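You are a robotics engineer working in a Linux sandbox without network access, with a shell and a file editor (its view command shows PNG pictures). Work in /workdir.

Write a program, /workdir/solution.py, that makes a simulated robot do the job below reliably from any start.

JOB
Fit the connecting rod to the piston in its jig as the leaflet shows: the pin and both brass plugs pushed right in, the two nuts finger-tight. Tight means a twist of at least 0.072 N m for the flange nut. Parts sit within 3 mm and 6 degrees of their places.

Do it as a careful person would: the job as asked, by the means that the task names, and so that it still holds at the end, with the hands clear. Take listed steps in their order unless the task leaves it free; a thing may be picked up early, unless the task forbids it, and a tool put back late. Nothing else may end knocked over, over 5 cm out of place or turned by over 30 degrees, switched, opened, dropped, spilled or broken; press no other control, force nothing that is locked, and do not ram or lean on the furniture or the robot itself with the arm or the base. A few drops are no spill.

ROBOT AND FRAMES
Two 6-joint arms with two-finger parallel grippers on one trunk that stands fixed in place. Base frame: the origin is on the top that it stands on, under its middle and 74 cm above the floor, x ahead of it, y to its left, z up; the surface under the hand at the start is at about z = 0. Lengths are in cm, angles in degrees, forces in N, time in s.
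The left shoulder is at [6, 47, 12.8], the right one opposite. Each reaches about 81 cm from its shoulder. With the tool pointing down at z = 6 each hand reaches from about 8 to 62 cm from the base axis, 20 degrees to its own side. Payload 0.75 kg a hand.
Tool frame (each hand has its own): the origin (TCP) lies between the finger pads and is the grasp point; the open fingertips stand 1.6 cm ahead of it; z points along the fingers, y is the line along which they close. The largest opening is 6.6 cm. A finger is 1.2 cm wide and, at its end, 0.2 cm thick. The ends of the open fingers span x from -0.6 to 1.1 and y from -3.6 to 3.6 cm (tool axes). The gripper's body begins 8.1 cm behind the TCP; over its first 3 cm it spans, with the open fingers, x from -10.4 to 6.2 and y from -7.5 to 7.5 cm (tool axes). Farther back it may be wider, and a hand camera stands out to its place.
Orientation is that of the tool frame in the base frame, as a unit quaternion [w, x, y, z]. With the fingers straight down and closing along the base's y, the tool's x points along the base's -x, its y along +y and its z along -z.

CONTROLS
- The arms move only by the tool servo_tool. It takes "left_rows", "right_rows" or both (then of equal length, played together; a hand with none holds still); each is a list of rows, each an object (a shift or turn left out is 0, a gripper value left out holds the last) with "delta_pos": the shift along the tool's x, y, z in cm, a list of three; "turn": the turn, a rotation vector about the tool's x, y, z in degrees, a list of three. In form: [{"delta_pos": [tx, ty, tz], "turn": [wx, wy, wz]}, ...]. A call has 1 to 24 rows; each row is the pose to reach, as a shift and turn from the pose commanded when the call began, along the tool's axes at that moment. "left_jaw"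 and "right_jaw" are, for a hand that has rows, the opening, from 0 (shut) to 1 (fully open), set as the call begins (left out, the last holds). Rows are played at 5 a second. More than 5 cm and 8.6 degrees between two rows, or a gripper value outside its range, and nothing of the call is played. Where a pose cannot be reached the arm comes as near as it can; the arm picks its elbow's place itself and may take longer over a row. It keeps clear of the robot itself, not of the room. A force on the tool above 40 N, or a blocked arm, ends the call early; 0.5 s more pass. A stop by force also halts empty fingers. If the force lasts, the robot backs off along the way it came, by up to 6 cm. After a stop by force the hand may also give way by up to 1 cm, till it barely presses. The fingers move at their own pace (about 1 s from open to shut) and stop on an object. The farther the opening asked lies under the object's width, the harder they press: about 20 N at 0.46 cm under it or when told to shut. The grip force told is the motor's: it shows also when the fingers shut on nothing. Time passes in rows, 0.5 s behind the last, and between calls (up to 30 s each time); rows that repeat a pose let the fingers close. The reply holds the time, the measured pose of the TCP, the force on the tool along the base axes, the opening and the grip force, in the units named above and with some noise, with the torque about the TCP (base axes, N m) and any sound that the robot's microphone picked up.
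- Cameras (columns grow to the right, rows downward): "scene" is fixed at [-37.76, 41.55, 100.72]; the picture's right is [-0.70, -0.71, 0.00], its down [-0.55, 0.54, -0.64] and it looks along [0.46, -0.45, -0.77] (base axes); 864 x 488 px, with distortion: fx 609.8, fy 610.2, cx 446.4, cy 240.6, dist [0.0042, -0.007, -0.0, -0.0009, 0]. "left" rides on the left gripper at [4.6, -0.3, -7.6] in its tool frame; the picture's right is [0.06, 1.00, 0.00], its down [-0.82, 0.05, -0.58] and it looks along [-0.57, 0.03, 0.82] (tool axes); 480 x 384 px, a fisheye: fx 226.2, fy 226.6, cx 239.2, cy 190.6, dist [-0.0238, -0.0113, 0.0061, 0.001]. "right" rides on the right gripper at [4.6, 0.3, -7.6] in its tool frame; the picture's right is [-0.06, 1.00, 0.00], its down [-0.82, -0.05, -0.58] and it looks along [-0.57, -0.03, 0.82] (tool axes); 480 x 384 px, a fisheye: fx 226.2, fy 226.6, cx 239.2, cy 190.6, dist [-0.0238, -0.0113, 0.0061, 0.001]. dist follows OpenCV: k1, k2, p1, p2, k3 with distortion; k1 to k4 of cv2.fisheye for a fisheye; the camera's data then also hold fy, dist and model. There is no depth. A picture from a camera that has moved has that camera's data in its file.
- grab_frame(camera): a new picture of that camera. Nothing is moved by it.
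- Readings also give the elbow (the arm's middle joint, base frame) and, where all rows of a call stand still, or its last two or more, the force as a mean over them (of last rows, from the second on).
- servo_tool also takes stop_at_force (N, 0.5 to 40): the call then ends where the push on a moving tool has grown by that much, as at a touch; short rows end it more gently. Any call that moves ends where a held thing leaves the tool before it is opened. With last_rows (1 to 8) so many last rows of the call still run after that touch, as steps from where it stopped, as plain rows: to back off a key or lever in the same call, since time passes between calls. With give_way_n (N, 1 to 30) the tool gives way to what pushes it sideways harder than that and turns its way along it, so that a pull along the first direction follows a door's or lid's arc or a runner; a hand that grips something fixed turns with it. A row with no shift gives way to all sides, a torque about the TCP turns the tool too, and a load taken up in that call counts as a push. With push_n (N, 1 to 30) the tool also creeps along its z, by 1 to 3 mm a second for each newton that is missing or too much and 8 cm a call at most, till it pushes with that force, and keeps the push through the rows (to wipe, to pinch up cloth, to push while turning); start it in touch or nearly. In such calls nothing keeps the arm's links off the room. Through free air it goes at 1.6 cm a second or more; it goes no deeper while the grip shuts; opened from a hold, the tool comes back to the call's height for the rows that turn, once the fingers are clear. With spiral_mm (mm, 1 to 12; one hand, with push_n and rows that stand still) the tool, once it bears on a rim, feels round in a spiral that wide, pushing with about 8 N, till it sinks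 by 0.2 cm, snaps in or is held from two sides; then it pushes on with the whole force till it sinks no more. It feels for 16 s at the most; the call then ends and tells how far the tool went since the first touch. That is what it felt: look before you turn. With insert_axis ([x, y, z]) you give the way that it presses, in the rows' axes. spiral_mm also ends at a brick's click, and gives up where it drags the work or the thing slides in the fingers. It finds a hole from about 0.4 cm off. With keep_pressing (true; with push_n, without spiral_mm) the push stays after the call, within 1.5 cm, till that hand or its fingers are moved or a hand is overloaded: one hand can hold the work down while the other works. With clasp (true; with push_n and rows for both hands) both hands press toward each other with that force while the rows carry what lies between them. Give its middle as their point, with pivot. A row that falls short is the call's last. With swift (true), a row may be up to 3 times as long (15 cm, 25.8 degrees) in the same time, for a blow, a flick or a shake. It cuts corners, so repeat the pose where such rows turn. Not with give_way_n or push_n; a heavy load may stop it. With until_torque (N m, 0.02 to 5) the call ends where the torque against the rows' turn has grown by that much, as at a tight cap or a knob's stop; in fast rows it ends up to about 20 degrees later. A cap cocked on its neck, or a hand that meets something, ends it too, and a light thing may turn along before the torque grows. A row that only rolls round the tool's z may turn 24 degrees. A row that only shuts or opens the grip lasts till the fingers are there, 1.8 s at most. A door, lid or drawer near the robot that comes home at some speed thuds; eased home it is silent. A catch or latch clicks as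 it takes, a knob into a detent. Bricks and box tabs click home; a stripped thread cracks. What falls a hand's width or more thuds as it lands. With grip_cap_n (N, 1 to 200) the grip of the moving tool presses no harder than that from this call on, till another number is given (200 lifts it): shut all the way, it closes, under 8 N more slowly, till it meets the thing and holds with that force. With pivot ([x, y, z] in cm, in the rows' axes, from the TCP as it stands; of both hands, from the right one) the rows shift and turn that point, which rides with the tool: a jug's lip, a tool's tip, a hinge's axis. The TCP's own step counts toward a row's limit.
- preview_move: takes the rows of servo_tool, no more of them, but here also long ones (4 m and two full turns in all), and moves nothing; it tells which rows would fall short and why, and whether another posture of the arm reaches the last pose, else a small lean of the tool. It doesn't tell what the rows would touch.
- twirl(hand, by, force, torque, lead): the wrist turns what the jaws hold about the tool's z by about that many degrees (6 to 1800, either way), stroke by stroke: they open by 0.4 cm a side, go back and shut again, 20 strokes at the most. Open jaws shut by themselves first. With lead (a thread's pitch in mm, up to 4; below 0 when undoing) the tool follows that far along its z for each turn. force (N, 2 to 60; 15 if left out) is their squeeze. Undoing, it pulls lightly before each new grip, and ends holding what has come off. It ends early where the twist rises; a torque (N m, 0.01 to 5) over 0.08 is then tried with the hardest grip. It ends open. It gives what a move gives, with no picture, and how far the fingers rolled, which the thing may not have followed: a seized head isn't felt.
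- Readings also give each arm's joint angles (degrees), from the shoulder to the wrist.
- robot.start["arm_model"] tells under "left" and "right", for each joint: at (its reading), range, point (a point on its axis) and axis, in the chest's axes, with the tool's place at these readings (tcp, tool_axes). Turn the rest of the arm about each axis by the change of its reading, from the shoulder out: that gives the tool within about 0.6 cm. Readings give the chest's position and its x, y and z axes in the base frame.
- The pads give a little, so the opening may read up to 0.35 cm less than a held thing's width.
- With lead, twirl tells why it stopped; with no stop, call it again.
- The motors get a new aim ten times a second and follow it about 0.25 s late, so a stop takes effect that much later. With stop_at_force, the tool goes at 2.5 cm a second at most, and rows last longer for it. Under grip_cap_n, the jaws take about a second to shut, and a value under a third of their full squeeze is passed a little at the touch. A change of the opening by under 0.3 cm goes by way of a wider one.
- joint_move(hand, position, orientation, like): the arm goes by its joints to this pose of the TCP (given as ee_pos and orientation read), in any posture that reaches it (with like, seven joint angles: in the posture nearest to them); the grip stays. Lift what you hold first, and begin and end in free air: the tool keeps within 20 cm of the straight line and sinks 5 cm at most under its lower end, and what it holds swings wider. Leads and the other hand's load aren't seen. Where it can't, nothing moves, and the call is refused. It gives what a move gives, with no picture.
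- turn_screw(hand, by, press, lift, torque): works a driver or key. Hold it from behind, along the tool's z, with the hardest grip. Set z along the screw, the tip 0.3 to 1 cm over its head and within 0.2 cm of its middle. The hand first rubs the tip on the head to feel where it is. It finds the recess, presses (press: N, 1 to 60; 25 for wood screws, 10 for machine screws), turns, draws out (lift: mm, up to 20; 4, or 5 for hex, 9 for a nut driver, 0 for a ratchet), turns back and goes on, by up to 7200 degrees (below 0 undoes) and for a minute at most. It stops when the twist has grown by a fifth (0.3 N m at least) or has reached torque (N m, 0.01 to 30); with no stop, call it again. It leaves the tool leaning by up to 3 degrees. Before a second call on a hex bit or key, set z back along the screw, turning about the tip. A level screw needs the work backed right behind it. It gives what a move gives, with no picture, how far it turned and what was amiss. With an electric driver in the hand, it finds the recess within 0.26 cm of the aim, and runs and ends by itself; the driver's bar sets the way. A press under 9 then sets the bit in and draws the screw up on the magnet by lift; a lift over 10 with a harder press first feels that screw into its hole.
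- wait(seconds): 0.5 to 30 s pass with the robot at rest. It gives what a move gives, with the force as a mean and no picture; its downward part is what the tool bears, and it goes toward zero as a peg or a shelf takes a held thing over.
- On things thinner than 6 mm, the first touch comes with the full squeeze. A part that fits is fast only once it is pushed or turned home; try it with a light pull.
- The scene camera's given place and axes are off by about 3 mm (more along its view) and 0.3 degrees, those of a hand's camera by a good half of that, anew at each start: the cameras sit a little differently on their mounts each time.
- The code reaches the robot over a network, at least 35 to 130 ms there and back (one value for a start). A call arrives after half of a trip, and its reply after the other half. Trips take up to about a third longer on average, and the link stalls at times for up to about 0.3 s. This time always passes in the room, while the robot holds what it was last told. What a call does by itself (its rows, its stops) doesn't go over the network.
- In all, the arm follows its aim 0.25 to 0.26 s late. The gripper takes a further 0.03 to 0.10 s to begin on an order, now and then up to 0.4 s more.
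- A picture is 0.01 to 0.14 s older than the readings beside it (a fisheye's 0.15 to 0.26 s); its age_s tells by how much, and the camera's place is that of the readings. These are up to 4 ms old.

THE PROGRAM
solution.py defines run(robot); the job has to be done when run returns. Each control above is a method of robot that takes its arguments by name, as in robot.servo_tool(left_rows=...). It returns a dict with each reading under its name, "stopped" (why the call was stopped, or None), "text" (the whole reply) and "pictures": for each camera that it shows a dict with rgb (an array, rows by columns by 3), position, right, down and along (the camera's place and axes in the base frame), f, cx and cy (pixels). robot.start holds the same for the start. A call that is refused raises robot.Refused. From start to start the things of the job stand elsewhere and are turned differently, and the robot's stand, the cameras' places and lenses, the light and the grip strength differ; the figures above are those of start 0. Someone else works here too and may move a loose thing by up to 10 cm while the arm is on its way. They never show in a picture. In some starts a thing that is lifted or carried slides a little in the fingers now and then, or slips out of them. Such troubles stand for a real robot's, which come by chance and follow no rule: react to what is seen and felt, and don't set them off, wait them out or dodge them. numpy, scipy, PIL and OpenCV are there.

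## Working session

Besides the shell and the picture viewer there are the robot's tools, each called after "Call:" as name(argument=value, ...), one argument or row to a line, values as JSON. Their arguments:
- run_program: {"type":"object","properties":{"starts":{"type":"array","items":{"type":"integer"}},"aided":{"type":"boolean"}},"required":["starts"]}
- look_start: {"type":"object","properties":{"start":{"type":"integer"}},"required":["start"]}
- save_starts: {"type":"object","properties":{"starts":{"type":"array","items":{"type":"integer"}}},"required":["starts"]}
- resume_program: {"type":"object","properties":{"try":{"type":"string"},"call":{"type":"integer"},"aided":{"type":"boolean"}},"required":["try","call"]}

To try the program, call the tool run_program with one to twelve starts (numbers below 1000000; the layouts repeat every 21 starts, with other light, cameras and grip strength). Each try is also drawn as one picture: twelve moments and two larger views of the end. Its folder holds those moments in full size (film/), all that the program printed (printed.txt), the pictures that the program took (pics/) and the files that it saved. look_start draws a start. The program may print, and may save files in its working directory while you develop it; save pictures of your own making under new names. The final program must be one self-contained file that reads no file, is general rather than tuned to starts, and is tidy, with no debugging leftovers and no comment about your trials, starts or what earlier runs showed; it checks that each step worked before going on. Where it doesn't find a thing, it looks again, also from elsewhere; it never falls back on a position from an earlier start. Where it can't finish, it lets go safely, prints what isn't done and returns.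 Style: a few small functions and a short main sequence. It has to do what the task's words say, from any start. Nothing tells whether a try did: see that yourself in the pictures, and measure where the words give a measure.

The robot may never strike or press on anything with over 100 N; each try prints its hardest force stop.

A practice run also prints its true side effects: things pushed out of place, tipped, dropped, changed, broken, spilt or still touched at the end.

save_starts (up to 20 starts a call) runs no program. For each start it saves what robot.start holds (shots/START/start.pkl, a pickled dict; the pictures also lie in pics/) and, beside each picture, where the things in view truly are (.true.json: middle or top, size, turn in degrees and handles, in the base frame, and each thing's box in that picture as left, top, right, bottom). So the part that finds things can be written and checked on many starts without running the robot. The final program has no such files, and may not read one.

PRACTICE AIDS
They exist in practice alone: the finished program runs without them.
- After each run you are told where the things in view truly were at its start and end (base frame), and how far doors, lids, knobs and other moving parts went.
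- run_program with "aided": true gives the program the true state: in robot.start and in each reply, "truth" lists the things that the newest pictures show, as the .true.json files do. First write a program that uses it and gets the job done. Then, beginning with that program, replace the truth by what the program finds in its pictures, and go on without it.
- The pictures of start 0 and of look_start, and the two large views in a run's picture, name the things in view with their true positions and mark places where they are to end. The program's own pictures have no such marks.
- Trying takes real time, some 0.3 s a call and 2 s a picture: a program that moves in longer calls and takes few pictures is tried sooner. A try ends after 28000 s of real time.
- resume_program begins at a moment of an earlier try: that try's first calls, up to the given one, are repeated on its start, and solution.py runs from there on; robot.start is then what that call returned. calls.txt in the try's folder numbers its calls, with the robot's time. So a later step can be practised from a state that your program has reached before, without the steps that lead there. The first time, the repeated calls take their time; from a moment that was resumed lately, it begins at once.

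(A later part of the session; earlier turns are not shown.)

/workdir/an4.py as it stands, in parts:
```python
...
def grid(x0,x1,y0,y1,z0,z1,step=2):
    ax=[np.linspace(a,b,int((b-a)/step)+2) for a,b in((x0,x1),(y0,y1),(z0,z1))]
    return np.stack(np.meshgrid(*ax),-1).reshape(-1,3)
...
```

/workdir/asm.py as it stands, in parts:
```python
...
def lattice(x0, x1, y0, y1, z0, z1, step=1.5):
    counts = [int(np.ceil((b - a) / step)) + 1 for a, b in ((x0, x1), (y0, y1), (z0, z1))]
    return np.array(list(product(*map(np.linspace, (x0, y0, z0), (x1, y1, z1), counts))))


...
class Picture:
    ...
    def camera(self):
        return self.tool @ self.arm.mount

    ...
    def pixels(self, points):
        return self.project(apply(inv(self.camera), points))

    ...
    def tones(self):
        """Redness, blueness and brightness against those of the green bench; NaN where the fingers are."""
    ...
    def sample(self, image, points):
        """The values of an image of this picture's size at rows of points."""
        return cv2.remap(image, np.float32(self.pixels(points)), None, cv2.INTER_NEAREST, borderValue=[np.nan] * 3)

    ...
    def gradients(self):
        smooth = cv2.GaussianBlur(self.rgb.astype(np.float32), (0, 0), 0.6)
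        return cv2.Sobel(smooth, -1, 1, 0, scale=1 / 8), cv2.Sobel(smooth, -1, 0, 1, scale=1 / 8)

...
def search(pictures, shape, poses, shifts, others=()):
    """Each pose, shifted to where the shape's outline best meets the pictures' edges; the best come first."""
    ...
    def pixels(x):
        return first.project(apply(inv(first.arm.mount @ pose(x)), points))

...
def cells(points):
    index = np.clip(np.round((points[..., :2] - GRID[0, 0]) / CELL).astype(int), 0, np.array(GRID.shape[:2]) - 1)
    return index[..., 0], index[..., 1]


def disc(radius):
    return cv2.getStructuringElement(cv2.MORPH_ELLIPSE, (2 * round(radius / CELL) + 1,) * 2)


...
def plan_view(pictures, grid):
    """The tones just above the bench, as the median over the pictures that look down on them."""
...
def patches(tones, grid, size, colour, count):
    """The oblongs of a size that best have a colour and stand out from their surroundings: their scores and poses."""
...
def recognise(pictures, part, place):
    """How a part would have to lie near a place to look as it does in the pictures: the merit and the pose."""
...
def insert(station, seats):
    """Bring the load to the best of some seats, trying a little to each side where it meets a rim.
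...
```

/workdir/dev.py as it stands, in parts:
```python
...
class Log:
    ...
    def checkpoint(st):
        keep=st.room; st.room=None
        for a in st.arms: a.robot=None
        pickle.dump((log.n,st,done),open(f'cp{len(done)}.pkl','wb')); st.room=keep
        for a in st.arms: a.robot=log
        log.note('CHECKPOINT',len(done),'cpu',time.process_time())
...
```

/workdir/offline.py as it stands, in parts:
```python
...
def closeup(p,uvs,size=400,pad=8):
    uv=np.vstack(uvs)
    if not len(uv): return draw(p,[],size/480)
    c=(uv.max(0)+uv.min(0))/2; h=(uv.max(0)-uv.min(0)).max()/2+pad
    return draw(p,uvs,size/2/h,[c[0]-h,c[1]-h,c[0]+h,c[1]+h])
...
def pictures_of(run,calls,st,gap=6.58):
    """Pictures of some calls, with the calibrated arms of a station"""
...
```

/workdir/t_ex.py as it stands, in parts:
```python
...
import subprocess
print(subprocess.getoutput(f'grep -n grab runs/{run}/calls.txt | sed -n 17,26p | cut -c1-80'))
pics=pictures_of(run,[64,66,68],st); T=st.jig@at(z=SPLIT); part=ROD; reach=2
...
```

```bash
cd /workdir; cat > t_slips.py <<'EOF'
import glob,re
rows=[]
for f in sorted(glob.glob('runs/03[3-9]_*/log.txt')+glob.glob('runs/04*_*/log.txt')):
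    L=open(f).read().split('\n')
    for i,l in enumerate(L):
        if 'TROUBLE' in l and ('left the tool' in l or 'slipped' in l):
            part=re.search(r'TROUBLE (.*?) the ',l).group(1)
            row=re.search(r'row (\d+)',l)
            before=[x for x in L[:i] if 'TRUE' in x][-1]
            lead=next((x for x in L[i:] if 'look for' in x or 'examine' in x),'')
            found=next((x for x in L[i:] if 'last look' in x),'')
            n=lambda x:int(x[1:].split()[0]) if x else 0
            print(f.split('/')[1],part,'row',row and row.group(1),'call',n(l),'thud' in L[i-1],'| before',before.split('TRUE')[1][:70],'| lead',lead.split(part)[-1][:26],'| after',n(found)-n(l),found.split('TRUE')[-1][:70])
EOF
python t_slips.py
```

```text
033_start3 plug row 11 call 239 True | before  [([1.8, 18.2, 5.4], 110.0, 23), ([16.0, 1.6, 7.2], 90.0, 15)] | lead  [ 5.88 15.57 12.38] | after 12  [([7.9, 12.5, 1.0], 153.0, 90), ([16.0, 1.6, 7.2], 90.0, 15)]
033_start3 plug row 3 call 552 False | before  [([28.8, 2.4, 0.7], -92.0, 59), ([16.0, 2.8, 7.1], 89.0, 15)] | lead  [28.85  1.27  2.73] | after 18  [([29.6, 8.6, 0.7], -61.0, 86), ([16.0, 2.8, 7.1], 89.0, 15)]
034_start12 plug row None call 224 False | before  [([22.1, 10.5, 1.0], -106.0, 90), ([12.8, 32.5, 0.7], 114.0, 20)] | lead  [21.89 11.23  5.12] | after 11  [([24.0, 16.7, 1.0], -60.0, 90), ([12.8, 32.5, 0.7], 114.0, 20)]
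034_start12 nut row 11 call 842 True | before  [([13.4, 0.0, 19.9], 109.0, 0), ([9.5, -29.9, 6.8], -12.0, 1)] | lead  [15.38 -6.75 20.5 ] | after 11  [([13.4, 0.0, 19.9], 109.0, 0), ([12.1, -18.3, 0.7], 114.0, 94)]
034_start12 nut row 11 call 896 False | before  [([13.4, 0.0, 19.9], 109.0, 0), ([28.3, -16.1, 4.9], -58.0, 2)] | lead  [ 25.45 -11.74  10.81] | after 10  [([13.4, 0.0, 19.9], 109.0, 0), ([26.4, -14.9, 0.7], -33.0, 94)]
034_start13 pin row 17 call 116 True | before  [([17.3, 35.3, 6.1], -104.0, 71)] | lead  [17.84 21.26 15.73] | after 11  [([15.0, 17.8, 0.8], 48.0, 143)]
034_start13 plug row 14 call 373 True | before  [([16.0, 1.7, 7.2], 91.0, 98), ([3.4, 34.5, 0.7], 129.0, 20)] | lead  [ 5.51 26.16 14.31] | after -373 
037_start13 rod shell row None call 417 False | before  [([2.9, -32.5, 5.8], 68.0, 1)] | lead  [ 21.81 -11.2    3.39] | after 11  [([19.5, -12.4, 0.8], -106.0, 0)]
037_start13 nut row 13 call 784 True | before  [([-0.9, -27.9, 5.5], 152.0, 1), ([13.4, 0.0, 19.9], 43.0, 0)] | lead  [19.05 -0.54 22.54] | after 34  [([17.5, -7.9, 0.7], 116.0, 94), ([13.4, 0.0, 19.9], 43.0, 0)]
037_start2 connecting rod row 8 call 56 False | before  [([14.1, -9.9, 17.5], -90.0, 1)] | lead  0.06 [ -0.49   1.2   -0.3 | after -56 
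037_start3 rod cap row 15 call 472 True | before  [([32.0, -6.6, 4.8], 177.0, 2)] | lead  [25.98 -5.07 15.44] | after 11  [([28.2, -5.9, 1.1], -125.0, 0)]
038_start4 plug row 3 call 257 False | before  [([34.5, 5.7, 4.0], -168.0, 50)] | lead  [11.91 -0.61  6.91] | after 10  [([11.1, -4.1, 1.0], -123.0, 90)]
038_start4 plug row 3 call 382 False | before  [([24.2, 5.8, 4.2], -89.0, 58)] | lead  [25.81  9.42  6.57] | after 19  [([25.9, 18.3, 1.9], 66.0, 58)]
038_start46 plug row 6 call 275 False | before  [([9.1, 21.2, 0.7], -142.0, 20), ([10.9, 6.8, 7.2], 93.0, 28)] | lead  [ 9.22 22.18  5.75] | after 10  [([8.1, 19.7, 0.7], -104.0, 61), ([10.9, 6.8, 7.2], 93.0, 28)]
038_start46 rod shell row 11 call 410 False | before  [([18.1, -12.1, 4.4], -94.0, 24)] | lead  [17.09 -7.31 11.58] | after -410 
038_start47 plug row 11 call 339 True | before  [([16.0, 1.7, 7.2], 90.0, 10), ([31.0, -5.0, 4.5], -126.0, 62)] | lead  [16.55 -6.62  6.99] | after 24  [([16.0, 1.7, 7.2], 90.0, 10), ([11.1, -10.9, 0.7], -65.0, 58)]
038_start50 pin row 6 call 103 False | before  [([37.2, -24.8, 1.2], -161.0, 13)] | lead  [ 36.19 -25.27   5.38] | after 10  [([43.2, -34.3, 0.8], -141.0, 68)]
038_start50 pin row 7 call 142 False | before  [([43.0, -34.4, 5.4], -141.0, 70)] | lead  [ 31.13 -19.35   6.65] | after 10  [([38.0, -30.1, 0.8], 40.0, 107)]
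038_start50 nut row None call 630 False | before  [([34.0, 21.6, 0.5], 25.0, 0), ([32.7, 26.4, 0.5], 1.0, 0)] | lead  [32.38 26.37  4.92] | after 11  [([34.0, 21.6, 0.5], 25.0, 0), ([31.8, 27.3, 0.5], 2.0, 0)]
038_start51 mandrel row 16 call 401 True | before  [([27.0, -31.5, 6.5], 60.0, 2)] | lead  [20.81 -4.23 24.81] | after 10  [([24.6, -14.8, 1.7], 76.0, 18)]
039_start53 rod cap row 8 call 696 False | before  [([35.1, -5.4, 4.6], -30.0, 2)] | lead  [33.16 -3.85 16.45] | after 24  [([36.0, -8.8, 1.1], 114.0, 180)]
039_start53 rod cap row None call 775 False | before  [([31.9, -5.1, 1.2], -121.0, 179)] | lead  [31.61 -4.9   5.27] | after 26  [([30.8, -6.0, 1.1], -125.0, 180)]
040_start109 plug row 3 call 246 False | before  [([11.0, 6.8, 7.2], 90.0, 15), ([31.2, 5.3, 4.2], -154.0, 21)] | lead  [11.67 -0.92  6.75] | after 11  [([11.0, 6.8, 7.2], 90.0, 15), ([11.9, -7.1, 0.7], 64.0, 96)]
040_start65 rod shell row 4 call 355 False | before  [([24.9, -3.1, 2.8], -50.0, 3)] | lead  [24.47 -4.55  3.83] | after 12  [([27.6, -0.5, 0.8], 106.0, 0)]
040_start65 nut row 9 call 545 False | before  [([25.0, -4.5, 4.5], 31.0, 2), ([15.0, 25.8, 0.5], 99.0, 0)] | lead  [25.31  1.95 10.95] | after 11  [([23.4, -1.0, 0.7], 179.0, 95), ([15.0, 25.8, 0.5], 99.0, 0)]
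040_start66 plug row 10 call 199 False | before  [([1.8, 18.3, 5.4], 107.0, 20), ([3.5, 34.0, 0.7], -147.0, 20)] | lead  [ 7.22 14.13  9.56] | after 12  [([7.0, 11.3, 1.0], 142.0, 90), ([3.5, 34.0, 0.7], -147.0, 20)]
040_start66 plug row 2 call 383 False | before  [([16.0, -1.8, 7.2], -90.0, 34), ([29.1, 0.6, 4.5], 135.0, 90)] | lead  [34.75  2.29  3.88] | after 10  [([16.0, -1.8, 7.2], -90.0, 34), ([35.1, 9.8, 1.0], -86.0, 90)]
040_start70 nut row 9 call 451 False | before  [([14.1, -27.0, 5.5], 3.0, 1), ([3.2, -30.9, 1.7], 64.0, 0)] | lead  [ 13.95 -11.77  18.3 ] | after 17  [([16.6, -23.7, 0.7], -152.0, 94), ([3.2, -30.9, 1.7], 64.0, 0)]
040_start70 nut row 3 call 480 False | before  [([16.7, -24.3, 5.5], -151.0, 96), ([3.2, -30.9, 1.7], 64.0, 0)] | lead  [ 16.85 -24.34   5.63] | after 17  [([-0.3, -47.8, 0.5], -67.0, 0), ([3.2, -30.9, 1.7], 64.0, 0)]
040_start75 plug row 17 call 302 False | before  [([22.1, 10.5, 1.0], -106.0, 90), ([12.3, 32.9, 5.8], 114.0, 20)] | lead  [10.39 24.17 10.58] | after 17  [([22.1, 10.5, 1.0], -106.0, 90), ([10.5, 45.0, 0.7], 36.0, 97)]
040_start80 rod cap row 10 call 533 True | before  [([1.2, -17.2, 5.6], -54.0, 2)] | lead  [14.06 -7.23 22.99] | after 11  [([7.1, -12.8, 1.1], -20.0, 0)]
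040_start84 rod shell row 10 call 408 True | before  [([17.4, 7.8, 5.2], 124.0, 1)] | lead  [14.43  2.2  27.12] | after -408 
```

View /workdir/runs/040_start84/film.png

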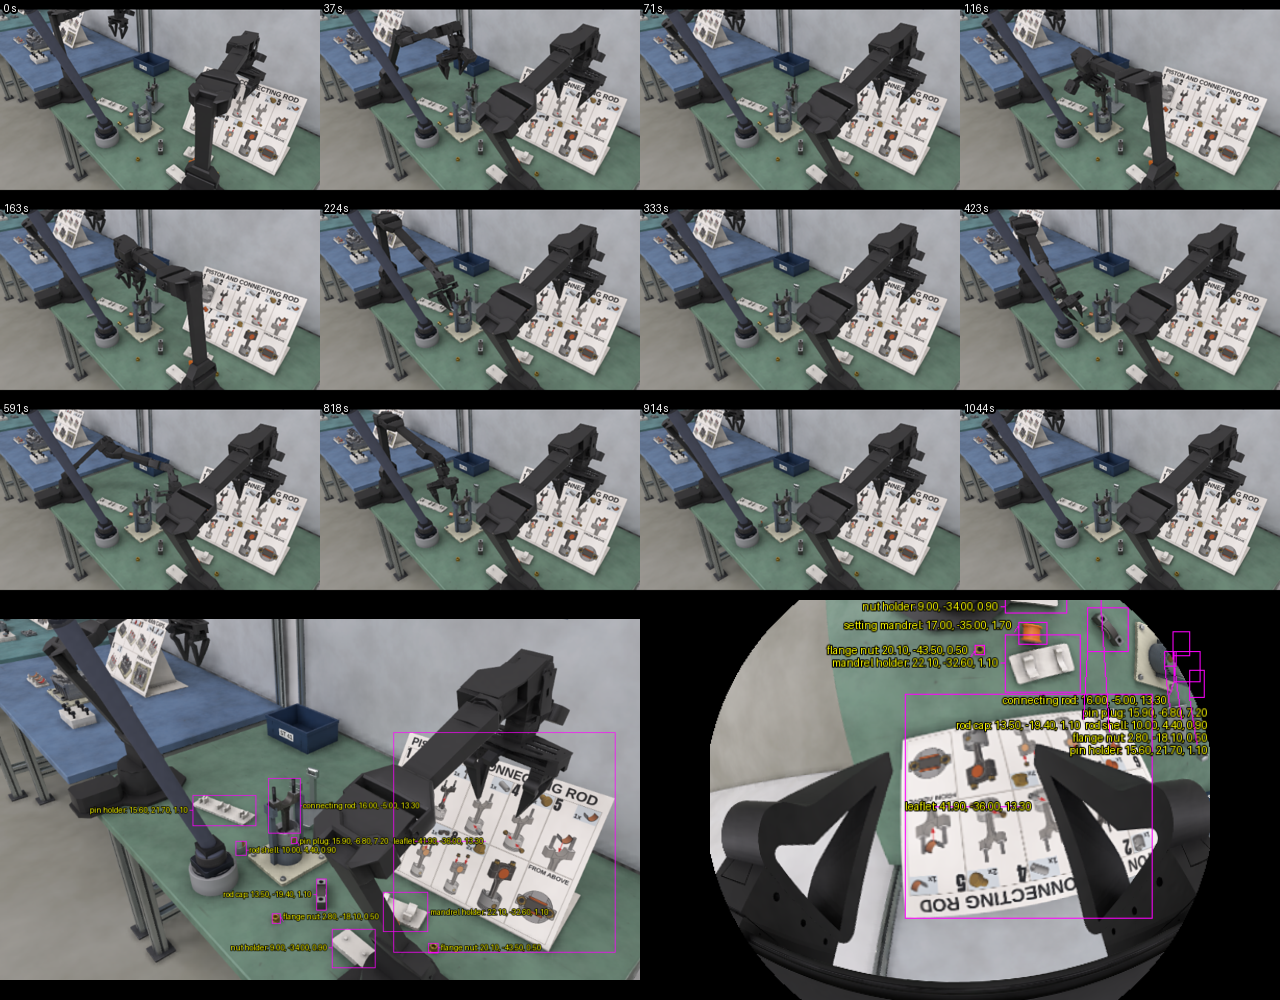

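View /workdir/runs/040_start75/film.png

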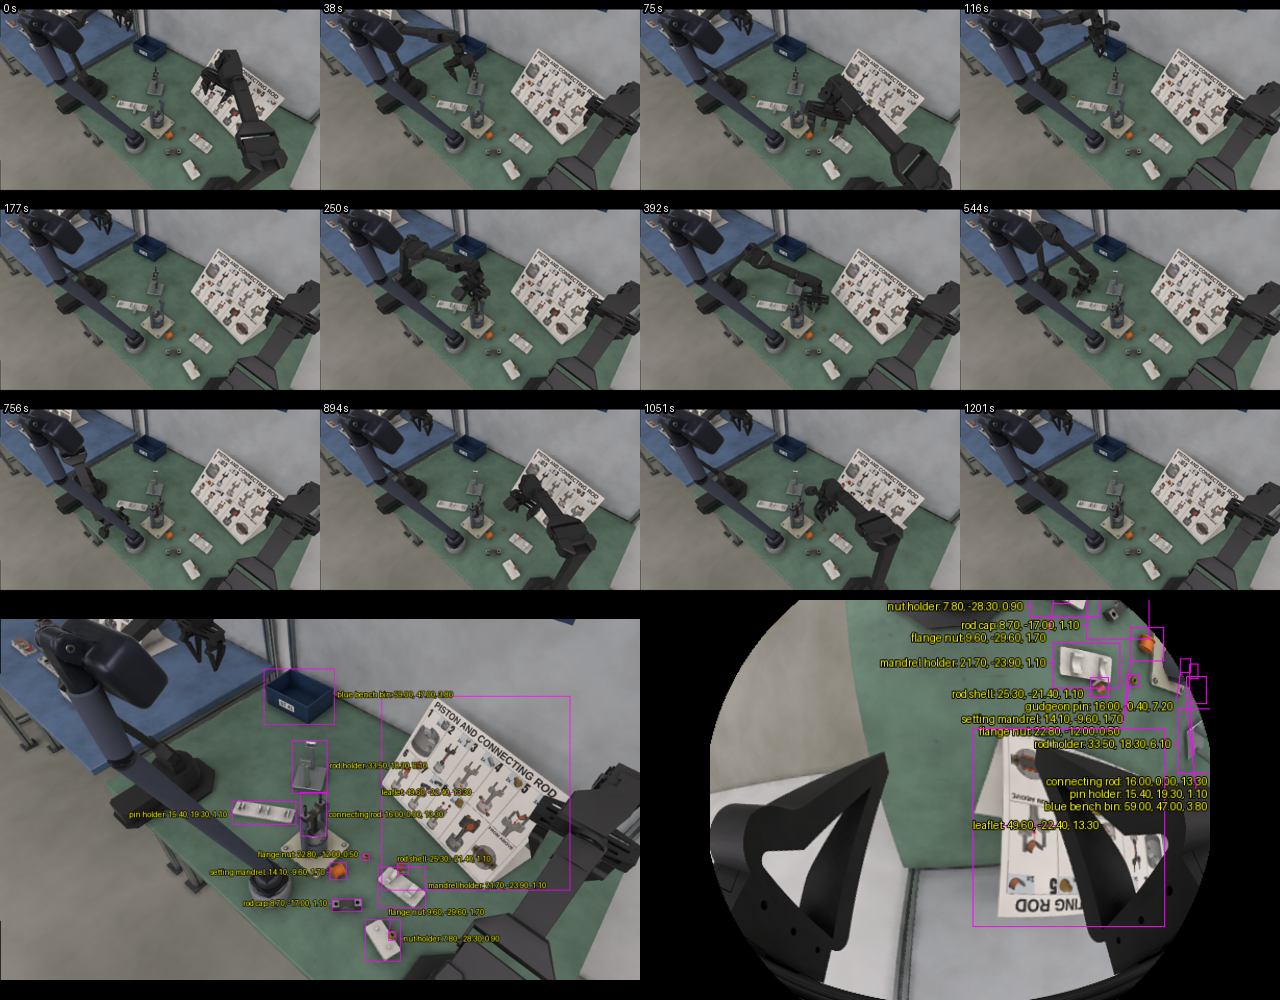

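```bash
cd /workdir; grep -nE "TROUBLE|!!|STEP|CHECKPOINT|look for|spot|in hand|last look|choose" runs/040_start75/log.txt | tail -60 | cut -c1-260 | head -24; sed -n '296,304p' runs/040_start75/calls.txt | cut -c1-300; sed -n '478,482p' runs/040_start70/calls.txt | cut -c1-300; cat t_hand.py; cat sheet.py
```

```text
327:[335 670s] in hand plug 1.46 1.15 0.44 [ 0.02  0.03 -1.37] TRUE [([32.5, -4.3, 3.0], 149.0, 90), ([10.5, 45.0, 0.7], 36.0, 97)]
336:[344 684s] look for plug [31.96 -4.58  0.86]
342:[351 705s] spot plug 0.49 0.17 0.26 [ 22.   -11.42   0.07 -66.75 -39.68 159.64]
343:[351 705s] spot plug 0.47 0.3 0.22 [ 31.32  -4.06   0.89  16.31 -89.04  16.11]
344:[351 705s] choose plug 15.04 ('left', 25, False, array([  7.5,  13. ,   0.8,   0. ,   0. , 180. ]))
347:[355 725s] last look plug 0.3 [ 0.01 -0.81 -0.  ] [-0.47 -0.08 -0.18] TRUE [([31.6, -4.4, 1.0], -152.0, 90), ([10.5, 45.0, 0.7], 36.0, 97)]
359:[368 742s] in hand plug 1.44 1.15 0.42 [-0.05 -0.04  1.23] TRUE [([31.6, -4.3, 4.0], 109.0, 90), ([10.5, 45.0, 0.7], 36.0, 97)]
361:[371 751s] in hand plug 1.44 1.15 0.48 [ 0.05 -0.01 -1.07] TRUE [([7.6, 12.8, 3.6], 1.0, 147), ([10.5, 45.0, 0.7], 36.0, 97)]
371:[381 766s] look for plug [ 7.77 13.15  0.88]
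376:[388 789s] spot plug 0.55 0.29 0.16 [   6.91   13.54    0.69   30.17    1.42 -172.07]
377:[388 789s] choose plug 0.0 ('left', 0, False, False)
379:[390 797s] last look plug 0.25 [-0.03 -0.05 -0.01] [-0.05  0.46  0.59] TRUE [([6.9, 13.4, 0.7], 6.0, 163), ([10.5, 45.0, 0.7], 36.0, 97)]
389:[401 812s] in hand plug 1.44 1.15 0.45 [-0.03  0.09 -1.83] TRUE [([6.6, 14.1, 5.2], 5.0, 163), ([10.5, 45.0, 0.7], 36.0, 97)]
391:[404 816s] in hand plug 1.44 1.15 0.43 [ 0.03 -0.02 -0.44] TRUE [([16.1, 5.9, 6.5], 91.0, 173), ([10.5, 45.0, 0.7], 36.0, 97)]
417:[426 847s] CHECKPOINT 3 cpu 210.86
418:[426 847s] === STEP plug
419:[426 847s] look for plug [ 12.5 -10.5   0. ]
425:[434 872s] spot plug 0.55 0.27 0.37 [ 22.44 -11.79   0.84  77.14 -86.45  80.97]
426:[434 872s] spot plug 0.13 0.28 0.37 [ 22.44 -11.74   0.9  -61.99 -73.75 -61.83]
427:[434 872s] spot plug 0.13 0.27 0.37 [ 22.44 -11.79   0.85  76.64 -87.46  79.53]
428:[434 872s] spot plug 1 0.04 0.04 [12.81 -9.73  1.61 -0.    0.04  2.86]
429:[434 872s] look for plug [ 25.   -22.25   0.  ]
434:[442 908s] spot plug 0.55 0.24 0.31 [ 22.63 -11.75   0.74 -75.83 -64.7  -75.96]
435:[442 908s] spot plug 0.17 0.24 0.31 [ 22.63 -11.74   0.74 -76.42 -64.32 -76.47]
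296 543.8 s servo_tool
297 545.0 s servo_tool
298 546.0 s servo_tool
299 547.3 s servo_tool
300 549.1 s servo_tool
301 549.2 s grab_frame
302 554.8 s servo_tool
303 556.4 s servo_tool
304 558.2 s servo_tool
478 964.5 s servo_tool
479 964.6 s grab_frame
480 969.1 s servo_tool
481 970.7 s servo_tool
482 972.3 s servo_tool
from offline import *
import sys
def kept(run):
    f=open(f'runs/{run}/keep.pkl','rb'); out=[]
    while True:
        try: out.append(pickle.load(f))
        except Exception: return out
def pic(st,shot):
    name,q,gap,data=shot; a=st.arms[name=='right']; p=Picture.__new__(Picture)
    p.rgb,p.arm,p.joints,p.gap=data['rgb'],a,q,gap; p.focal,p.centre=np.array([data['f'],data['fy']]),np.array([data['cx'],data['cy']]); p.lens=[*data['dist'][::-1],1]; return p
PARTS={p.name:p for p in(ROD,PIN,PLUG,SHELL,MANDREL,CAP,NUT)}
if __name__=='__main__':
    ims=[]
    for run,n in(('037_start0',106),('037_start19',109),('037_start13',143),('037_start1',210),('037_start3',386),('037_start3',390)):
        st=checkpoint(run,0); K=kept(run); i=[j for j,k in enumerate(K) if k[0]==n and k[1]=='in hand'][0]; k=K[i]; p=pic(st,k[3][0]); part=PARTS[k[2]]
        after=[kk for kk in K[i+1:] if kk[1]=='in hand'][0]
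        a=p.outline(part.shape,p.tool@k[4])[1]; b=p.outline(part.shape,p.tool@after[4])[1]
        uv=np.vstack([a,b]); c=(uv.max(0)+uv.min(0))/2; h=(uv.max(0)-uv.min(0)).max()/2+10; box=[c[0]-h,c[1]-h,c[0]+h,c[1]+h]
        ims+=[cv2.resize(draw(p,u,200/h,box),(400,400)) for u in([],[a,b])]
    cv2.imwrite('tmp/a.png',np.vstack([np.hstack(ims[i:i+4]) for i in range(0,len(ims),4)]))
import cv2,glob,numpy as np,sys
def sheet(files,out,cols=3,scale=1.5,flip=True,crop=None):
    ims=[]
    for x in files:
        im=cv2.imread(x) if isinstance(x,str) else x
        if crop: im=im[crop[1]:crop[3],crop[0]:crop[2]]
        if flip: im=im[::-1,::-1]
        im=cv2.resize(np.ascontiguousarray(im),None,fx=scale,fy=scale,interpolation=cv2.INTER_CUBIC)
        if isinstance(x,str): cv2.putText(im,x.split('/')[-1][:-4],(5,18),0,0.6,(0,255,255),1)
        ims.append(im)
    h=max(i.shape[0] for i in ims); w=max(i.shape[1] for i in ims)
    ims=[cv2.copyMakeBorder(i,0,h-i.shape[0],0,w-i.shape[1],0) for i in ims]
    while len(ims)%cols: ims.append(np.zeros_like(ims[0]))
    cv2.imwrite(out,np.vstack([np.hstack(ims[i:i+cols]) for i in range(0,len(ims),cols)]))
```

```bash
cd /workdir; grep grab runs/040_start84/calls.txt | awk '{print $1}' | tr '\n' ' ' | tail -c 200; cat > t_84.py <<'EOF'
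from t_hand import *
run='040_start84'; st=checkpoint(run,4)
pics=pictures_of(run,[412,414,416],st)
place=np.array([9.8,4.2,1])
ims=[closeup(p,[p.pixels(place+lattice(-3,3,-3,3,0,0,6))],400) for p in pics]
print(recognise(pics,SHELL,place)[0],six(recognise(pics,SHELL,place)[1]))
cv2.imwrite('tmp/a.png',np.hstack([cv2.resize(i,(400,400)) for i in ims]))
EOF
python t_84.py
```

```text
308 312 325 327 329 331 342 346 358 369 372 383 385 387 389 391 393 396 407 412 414 416 419 422 425 428 430 432 434 437 439 441 443 445 447 449 452 454 456 459 461 463 465 468 470 472 474 477 479 482 0.19309552835070698 [  9.35   5.     0.89 -92.09  51.43  92.04]
```

View /workdir/tmp/a.png

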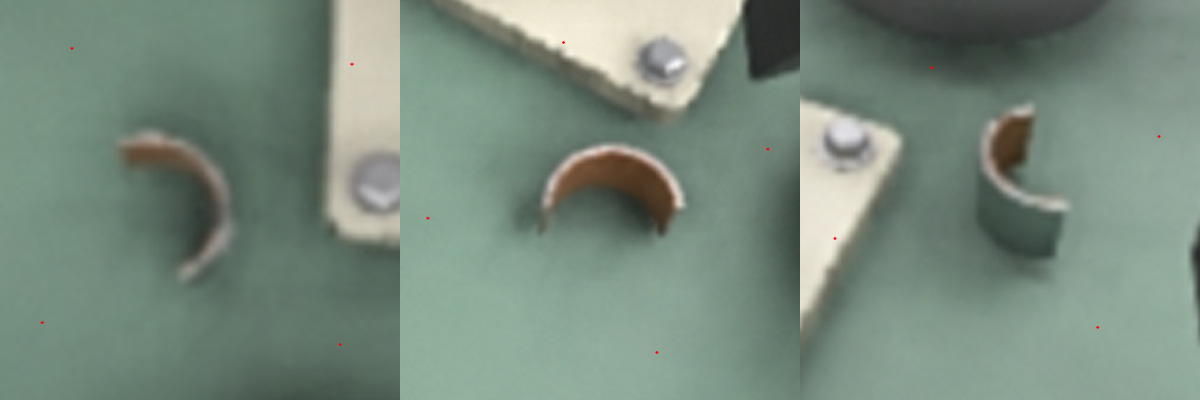

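```bash
cd /workdir; cat src/b_shapes.py | sed -n 1,75p; cat > t_speck.py <<'EOF'
from t_hand import *
def specks(pictures, grid, count):
    points, stack = np.insert(grid, 2, 0.9, -1), []
    for picture in pictures:
        g = norm(np.dstack(picture.gradients()), axis=2)
        edges = cv2.GaussianBlur(g ** 2 / (g ** 2 + 150), (0, 0), 1.5) + 0 * picture.tones()[..., 0]
        edges, eye = picture.sample(edges, points), picture.camera[:3, 3]
        edges[norm(grid - eye[:2], axis=-1) > 1.1 * eye[2]] = np.nan
        inner, outer = (cv2.filter2D(np.nan_to_num(edges), -1, np.float32(disc(radius))) for radius in (1.5, 2.5))
        stack.append(inner / disc(1.5).sum() - (outer - inner) / (disc(2.5).sum() - disc(1.5).sum()) + 0 * edges)
    stack = np.sort(stack, 0)
    best = np.nan_to_num(np.take_along_axis(stack, np.isfinite(stack).sum(0, keepdims=True) // 2 % len(stack), 0)[0])
    im=best.copy(); found = []
    for _ in range(count):
        i = np.unravel_index(best.argmax(), best.shape)
        found.append((round(float(best[i]),2), grid[i]))
        best[norm(grid - grid[i], axis=-1) < 2] = 0
    return found,im
run='040_start84'; st=checkpoint(run,4)
pics=pictures_of(run,[412,414,416],st)
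i,j=cells(np.array([14.4,2.2])); grid=GRID[max(i - 48, 0):i + 48, max(j - 48, 0):j + 48]
f,im0=specks(pics,grid,6); print(f)
pics=pictures_of(run,[428,430,432,434,437,439,441,443],st)
f,im=specks(pics,GRID,16); print(*f,sep='\n')
plan=plan_view(pics,GRID)
cv2.imwrite('tmp/a.png',np.hstack([cv2.resize(np.uint8(np.clip(128+im*400,0,255))[::-1,::-1,None].repeat(3,2),None,fx=1.4,fy=1.4),cv2.resize(np.uint8(np.clip(np.exp(np.dstack([plan[...,1]+plan[...,2]-.1,plan[...,2],plan[...,0]+plan[...,2]-.15]))*150,0,255))[::-1,::-1],None,fx=1.4,fy=1.4)]))
EOF
python t_speck.py
```

```text
# ---------------------------------------------------------------- shapes of the things

BORE, SPLIT, CAP_HEIGHT, STUD_Y, THREAD, PITCH = 7.2, 17.2, 2.25, 2.55, 0.75, 0.125


def loft(loops, ends=True):
    """Triangles through closed loops, counter-clockwise about the way they advance."""
    loops = np.asarray(loops, float)
    k, m, _ = loops.shape
    corners = np.vstack([loops.reshape(-1, 3), loops[0].mean(0), loops[-1].mean(0)])
    faces = []
    for a in range(m):
        b = (a + 1) % m
        for i in range(0, (k - 1) * m, m):
            faces += [(i + a, i + b, i + m + b), (i + a, i + m + b, i + m + a)]
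        if ends:
            faces += [(k * m, b, a), (k * m + 1, k * m - m + a, k * m - m + b)]
    return corners[np.array(faces)]


def circle(radius, z=0.0, sides=24):
    a = np.arange(sides) * 2 * np.pi / sides
    return np.c_[radius * np.cos(a), radius * np.sin(a), np.full(sides, z)]


def lathe(profile, sides=24, ends=True):
    return loft([circle(r, z, sides) for r, z in profile], ends)


def tube(inner, outer, z0, z1):
    return lathe([(inner, z0), (outer, z0), (outer, z1), (inner, z1), (inner, z0)], ends=False)


def prism(outline, z0, z1):
    return loft([np.c_[outline, np.full(len(outline), z)] for z in (z0, z1)])


def taper(*levels):
    """A solid through rectangles, each given as (x0, x1, y0, y1, z)."""
    return loft([[(a, c, z), (b, c, z), (b, d, z), (a, d, z)] for a, b, c, d, z in levels])


def box(x0, x1, y0, y1, z0, z1):
    return taper((x0, x1, y0, y1, z0), (x0, x1, y0, y1, z1))


def plate(half_x, half_y, height, corner=0.6):
    a = np.radians([q * 90 + k * 22.5 for q in range(4) for k in range(5)])
    centres = np.repeat([(1, 1), (-1, 1), (-1, -1), (1, -1)], 5, 0) * [half_x - corner, half_y - corner]
    return prism(centres + corner * np.c_[np.cos(a), np.sin(a)], 0, height)


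def arc(inner, outer, z0, z1, start, end):
    section = [(inner, 0, z0), (inner, 0, z1), (outer, 0, z1), (outer, 0, z0)]
    return loft([apply(Rz(a), section) for a in np.linspace(start, end, 13)])


def saddle(half, ys, lows, highs):
    return loft([[(-half, y, a), (-half, y, b), (half, y, b), (half, y, a)] for y, a, b in zip(ys, lows, highs)])


def moved(T, solids):
    return [apply(T, solid) for solid in solids]


def paired(*solids):
    return [*solids, *moved(Rz(180), solids)]


def posts(foot, top):
    """Two posts with the pockets that take the ears of the rod."""
    return paired(box(-0.7, 0.7, 3.16, 4.3, foot, top - 2), box(-1.49, 1.49, 3.07, 4.31, top - 2, top - 1.2),
                  box(-1.49, 1.49, 3.55, 4.31, top - 1.2, top), box(1.25, 1.49, 3.07, 3.55, top - 1.2, top),
                  box(-1.49, -1.25, 3.07, 3.55, top - 1.2, top))

[(0.36, array([10.25,  0.75])), (0.35, array([21.75,  0.75])), (0.34, array([ 2.5, -2. ])), (0.29, array([26.25,  3.25])), (0.29, array([18.25, 14.  ])), (0.27, array([ 2.5, -5. ]))]
(0.44, array([  3.  , -18.75]))
(0.43, array([ 11.75, -21.5 ]))
(0.43, array([ 15.25, -17.25]))
(0.41, array([ 20.  , -42.75]))
(0.4, array([ 51.  , -63.75]))
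(0.38, array([ 10.  , -10.75]))
(0.36, array([-4.  , 51.25]))
(0.36, array([ 40.25, -61.25]))
(0.36, array([ 52.5 , -52.75]))
(0.36, array([ 51. , -43.5]))
(0.35, array([ 45.5 , -43.75]))
(0.35, array([ 44.5 , -35.75]))
(0.34, array([ 38.5 , -28.75]))
(0.33, array([ 53.  , -45.25]))
(0.33, array([ 44.5 , -29.25]))
(0.33, array([ 53.75, -15.25]))
```

View /workdir/tmp/a.png

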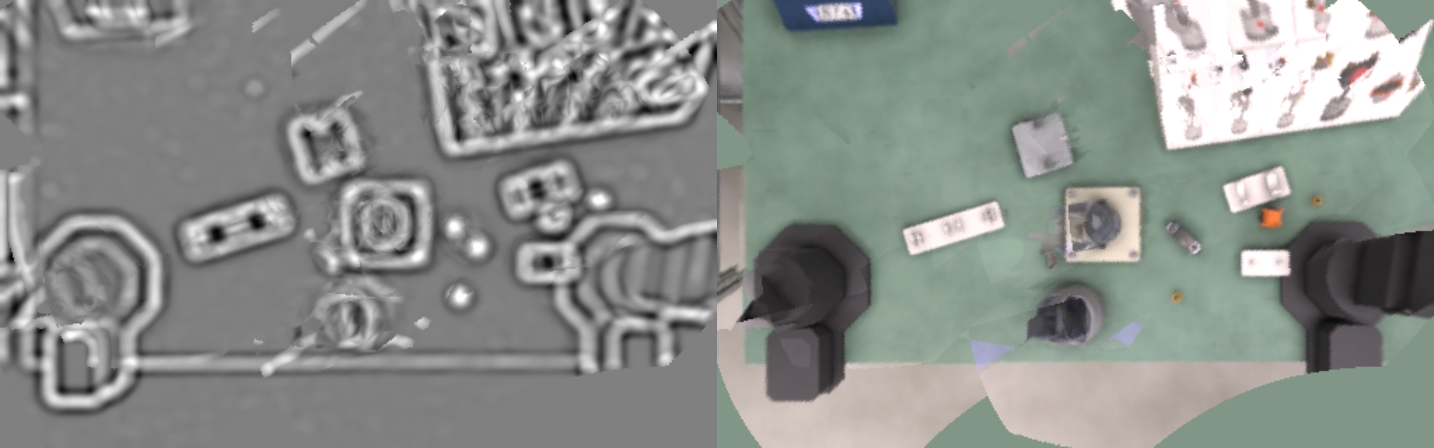

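```bash
cd /workdir; cat > t_speck.py <<'EOF'
from t_hand import *
def specks(pictures, bare, count):
    points, stack = np.insert(GRID, 2, 0.9, -1), []
    for picture in pictures:
        g = norm(np.dstack(picture.gradients()), axis=2)
        edges = cv2.GaussianBlur(g ** 2 / (g ** 2 + 150), (0, 0), 1.5) + 0 * picture.tones()[..., 0]
        edges, eye = picture.sample(edges, points), picture.camera[:3, 3]
        edges[norm(GRID - eye[:2], axis=-1) > 1.1 * eye[2]] = np.nan
        stack.append(cv2.dilate(np.nan_to_num(edges),disc(.25))+0*edges)
    stack = np.sort(stack, 0); n=np.isfinite(stack).sum(0, keepdims=True)
    best = np.nan_to_num(np.take_along_axis(stack, n // 4, 0)[0])*(n[0]>1)
    best=cv2.filter2D(np.float32(best*bare),-1,np.float32(disc(1.25)/disc(1.25).sum()))
    im=best.copy(); found = []
    for _ in range(count):
        i = np.unravel_index(best.argmax(), best.shape)
        found.append((round(float(best[i]),2), GRID[i]))
        best[norm(GRID - GRID[i], axis=-1) < 2.5] = 0
    return found,im
run='040_start84'; st=checkpoint(run,4); s0=checkpoint(run,0); bare=cv2.erode(np.uint8(s0.bench&(s0.carved==0)),disc(1))
pics=pictures_of(run,[412,414,416],st)
f,im0=specks(pics,bare,6); print(f)
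pics=pictures_of(run,[428,430,432,434,437,439,441,443],st)
f,im=specks(pics,bare,6); print(*f,sep='\n')
cv2.imwrite('tmp/a.png',np.hstack([cv2.resize(np.uint8(np.clip(40*bare+i*500,0,255))[::-1,::-1,None].repeat(3,2),None,fx=1.4,fy=1.4) for i in(im0,im)]))
EOF
python t_speck.py
```

```text
[(0.21, array([29.75,  0.25])), (0.16, array([8.5 , 3.75])), (0.15, array([6.  , 2.75])), (0.13, array([27.5, -1. ])), (0.11, array([25.25,  1.  ])), (0.11, array([12. ,  4.5]))]
(0.42, array([ 52.5 , -20.75]))
(0.32, array([31.5 ,  0.25]))
(0.3, array([ 53.  , -18.25]))
(0.29, array([12.  ,  3.75]))
(0.26, array([8. , 3.5]))
(0.26, array([29.  , -0.25]))
```

View /workdir/tmp/a.png

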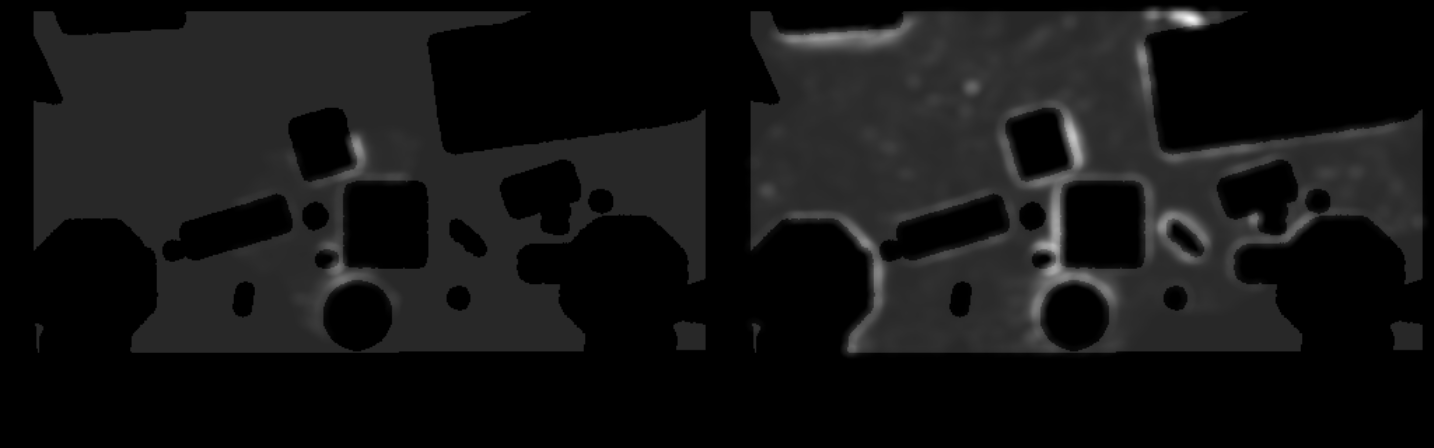

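```bash
cd /workdir; cat > t_speck.py <<'EOF'
from t_hand import *
run='040_start84'; st=checkpoint(run,4)
i,j=cells(np.array([14.4,2.2])); grid=GRID[max(i - 48, 0):i + 48, max(j - 48, 0):j + 48]
plans=[(plan_view(pictures_of(run,[412,414,416],st),grid),grid)]
for calls in([428,430,432,434,437,439,441,443],[463,465,468,470,472,474,477,479]):
    pass
import re
L=[l.split() for l in open(f'runs/{run}/calls.txt')]; g=[int(l[0]) for l in L if 'grab_frame' in l[-1]]
for calls in([c for c in g if 425<c<=443],[c for c in g if 454<c<=474]):
    print(calls); plans.append((plan_view(pictures_of(run,calls,st),GRID)*st.bench[...,None],GRID))
for plan,gr in plans:
    for size,col in(((2.2,.7),COPPER),((2.2,.7),((.35,-.05,-.2),(.2,.2,1))),((2,1),((.35,-.05,-.2),(.2,.2,1))),((1.6,.6),((.35,-.05,-.2),(.2,.2,1)))):
        print(size,[(round(float(s),2),*T[:2,3].tolist()) for s,T in patches(plan,gr,size,col,7)])
    print()
def im(plan): return np.uint8(np.clip(np.exp(np.dstack([plan[...,1]+plan[...,2]-.1,plan[...,2],plan[...,0]+plan[...,2]-.15]))*150,0,255))[::-1,::-1]
cv2.imwrite('tmp/a.png',np.hstack([cv2.resize(im(p if k==0 else p[i-48:i+48,j-48:j+48]),None,fx=4,fy=4,interpolation=0) for k,(p,_) in enumerate(plans)]))
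EOF
python t_speck.py
```

```text
[428, 430, 432, 434, 437, 439, 441, 443]
[456, 459, 461, 463, 465, 468, 470, 472, 474]
(2.2, 0.7) [(0.21, 9.0, 3.75), (0.18, 8.25, 3.75), (0.09, 10.5, 4.5), (0.08, 9.75, 4.25), (0.08, 8.5, 3.0), (0.07, 8.75, 4.5), (0.06, 7.5, 3.75)]
(2.2, 0.7) [(0.59, 10.5, 4.5), (0.58, 9.25, 3.75), (0.52, 8.5, 3.75), (0.43, 10.0, 4.0), (0.38, 13.75, -8.75), (0.36, 14.0, -9.5), (0.34, 12.25, -4.0)]
(2, 1) [(0.56, 9.0, 3.75), (0.44, 10.0, 4.25), (0.38, 13.75, -8.75), (0.37, 10.5, 5.0), (0.35, 12.0, -4.5), (0.32, 16.5, -1.75), (0.31, 13.0, -7.5)]
(1.6, 0.6) [(0.7, 10.5, 4.5), (0.68, 10.75, 5.0), (0.65, 8.75, 3.5), (0.6, 9.25, 3.75), (0.55, 9.75, 4.0), (0.53, 8.75, 4.0), (0.44, 8.25, 3.75)]

(2.2, 0.7) [(0.62, 16.75, -36.75), (0.56, 17.5, -33.5), (0.54, 17.5, -36.75), (0.53, 18.25, -36.0), (0.52, 18.5, -35.0), (0.51, 15.25, -35.0), (0.5, 16.5, -33.5)]
(2.2, 0.7) [(0.76, 16.5, -37.0), (0.69, 18.75, -36.75), (0.68, 18.0, -37.25), (0.65, 18.75, -36.0), (0.64, 17.25, -37.0), (0.6, 15.25, -36.25), (0.59, 9.25, 3.75)]
(2, 1) [(0.67, 18.75, -36.5), (0.59, 18.0, -37.0), (0.55, 9.25, 3.75), (0.53, 16.25, -37.0), (0.52, 15.5, -36.5), (0.5, 15.75, -33.5), (0.49, 18.75, -35.5)]
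(1.6, 0.6) [(0.77, 16.5, -37.0), (0.75, 18.25, -37.25), (0.74, 18.75, -36.75), (0.69, 9.25, 3.75), (0.67, 18.75, -36.25), (0.66, 16.0, -37.0), (0.66, 17.5, -37.0)]

(2.2, 0.7) [(0.7, 16.75, -36.75), (0.64, 16.0, -36.75), (0.59, 17.5, -33.5), (0.52, 16.5, -33.5), (0.52, 15.25, -36.0), (0.5, 15.25, -34.25), (0.46, 17.5, -36.75)]
(2.2, 0.7) [(0.68, 16.25, -37.0), (0.67, 9.0, 3.75), (0.62, 17.25, -37.0), (0.62, 15.25, -33.75), (0.62, 15.0, -36.0), (0.6, 15.0, -34.5), (0.59, 16.25, -33.25)]
(2, 1) [(0.68, 9.0, 3.75), (0.54, 15.75, -36.75), (0.53, 15.25, -33.75), (0.51, 18.25, -36.5), (0.5, 15.0, -36.25), (0.49, 17.25, -37.0), (0.48, 16.0, -33.25)]
(1.6, 0.6) [(0.71, 15.25, -33.75), (0.69, 15.0, -36.25), (0.68, 9.0, 3.5), (0.68, 17.5, -37.0), (0.68, 15.0, -35.0), (0.67, 15.75, -37.0), (0.67, 16.0, -33.25)]
```

View /workdir/tmp/a.png

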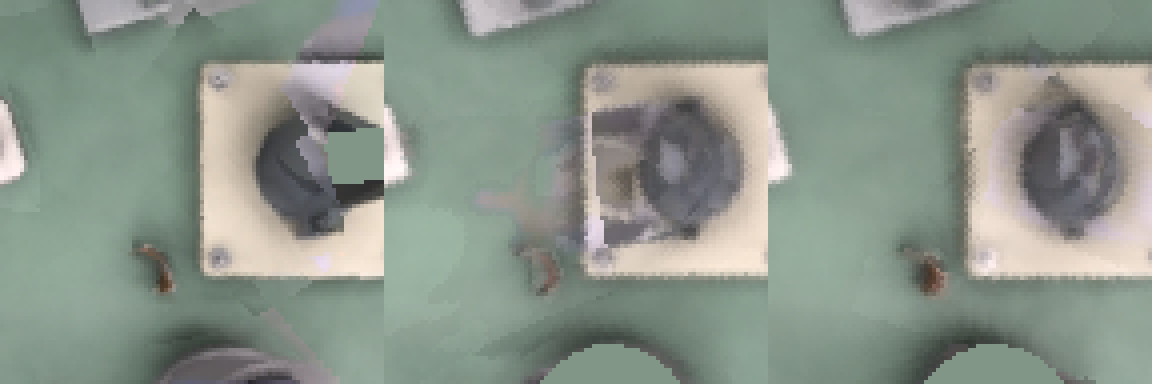

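```bash
cd /workdir; sed -n 75,140p src/b_shapes.py; grep -n "\.size\|\.colour" src/*.py | cut -c1-170; cat ed.py
```

```text
class Shape:
    """Solids, with sample points on the edges that a picture may show."""

    def __init__(self, solids, step=0.25):
        self.solids, self.faces = solids, np.vstack(solids)
        rows = []
        for solid in solids:
            normals = unit(np.cross(solid[:, 1] - solid[:, 0], solid[:, 2] - solid[:, 0]))
            unpaired = {}
            for face, normal in zip(solid.round(5), normals):
                for a, b in zip(face, np.roll(face, -1, 0)):
                    other = unpaired.pop((*b, *a), None)
                    if other is None:
                        unpaired[(*a, *b)] = normal
                    elif normal @ other < 0.9995:
                        n = int(norm(b - a) / step) + 1
                        rows += [(a + (b - a) * (i + 0.5) / n, (b - a) / n, normal, other) for i in range(n)]
        self.points, self.along, self.left, self.right = np.moveaxis(np.array(rows), 1, 0)
        self.sharp = (self.left * self.right).sum(1) < 0.75


def spindle(*profile, ends=True):
    """The shape of a part that is turned about x."""
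    return Shape(moved(Ry(90), [lathe(profile, ends=ends)]), 0.2)


def piston_solids():
    """What stands out of the jig: x runs along the pin, the origin is on the bench."""
    y = np.linspace(-1.4, 1.4, 5)
    boss = prism([*zip(np.sqrt(2.9 ** 2 - y * y), y), (1.04, 1.4), (1.04, -1.4)], 5.8, 8.7)
    mouth = apply(at(z=BORE) @ Ry(90), lathe([(0.83, 2), (0.83, 2.87)]))
    return paired(boss, mouth, arc(2.55, 2.9, 5.8, 9.4, 28.9, 151.1))


def jig_solids():
    bolts = [apply(at(5.5, side), lathe([(0.69, 1), (0.69, 1.69)], 12)) for side in (5.5, -5.5)]
    return [plate(6.6, 6.6, 1), lathe([(3.39, 1), (3.39, 5.8)], 32), *posts(1, 16.3), *paired(*bolts), *piston_solids()]


def rod_solids():
    """The origin is the centre of the big end, the studs point along z."""
    a = np.linspace(np.pi, 0, 13)
    big_end = saddle(0.95, [-3.5, *1.55 * np.cos(a), 3.5], np.full(15, -2.1), [0, *-1.55 * np.sin(a), 0])
    shank = taper(*[(-0.45, 0.45, -w, w, z) for w, z in ((0.57, -9), (0.73, -3.7), (1.35, -2.1))])
    return [big_end, shank, apply(at(z=-10) @ Ry(90), tube(0.81, 1.23, -0.83, 0.83)),
            *paired(apply(at(y=2.55), lathe([(0.35, 0), (0.35, 3.3)], 16)))]


def cap_solids():
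    a = np.linspace(np.pi, 0, 13)
    y = np.r_[-1.82, 1.45 * np.cos(a), 1.82]
    return [saddle(0.85, y, np.r_[0, 1.45 * np.sin(a), 0], 2.27 - 0.09 * y * y),
            *paired(box(-0.92, 0.92, 1.82, 3.5, 0, 2.25), apply(at(y=2.55), lathe([(0.46, -0.01), (0.46, 2.26)], 12)))]


def finger_solids(gap):
    return paired(apply(at(y=gap / 2), taper((-1.5, 1.5, 0, 3.4, -7.3), (-2.9, 2.7, 0.5, 3.1, -5.3),
                                             (-2.17, 1.92, 0.4, 2.63, -4), (-0.17, 0.8, 0, 0.22, 1.6))))


JIG, PISTON = Shape(jig_solids(), 0.4), Shape(piston_solids(), 0.15)
HOLDER = Shape(moved(at(z=-13), [plate(4.5, 4.8, 1.12), *posts(1.12, 12.1)]), 0.35)


src/g_parts.py:76:        inside, alike = picture.silhouette(part.shape, T), likeness(picture.tones(), part.colour)
src/g_parts.py:99:    yaws = np.arange(0, 360, min(20, 60 / part.size[0]))
src/i_finding.py:22:    found = patches(plan_view(pictures, grid), grid, part.size, part.colour, 24 if part is PIN else 4)
src/i_finding.py:38:    found = patches(station.plan, GRID, part.size, GLEAM if part is PIN else part.colour, 6)
src/j_handling.py:48:    bare = cv2.erode(np.uint8(station.bench & (station.heights < 0.5) & ~around(np.zeros(2), 11)), disc(part.size[0] / 2 + 2.5))
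def sub(f,a,b):
    import glob
    f=glob.glob(f'/workdir/src/{f}_*.py')[0]
    s=open(f).read(); assert s.count(a)>=1,(f,a); open(f,'w').write(s.replace(a,b,1))
```

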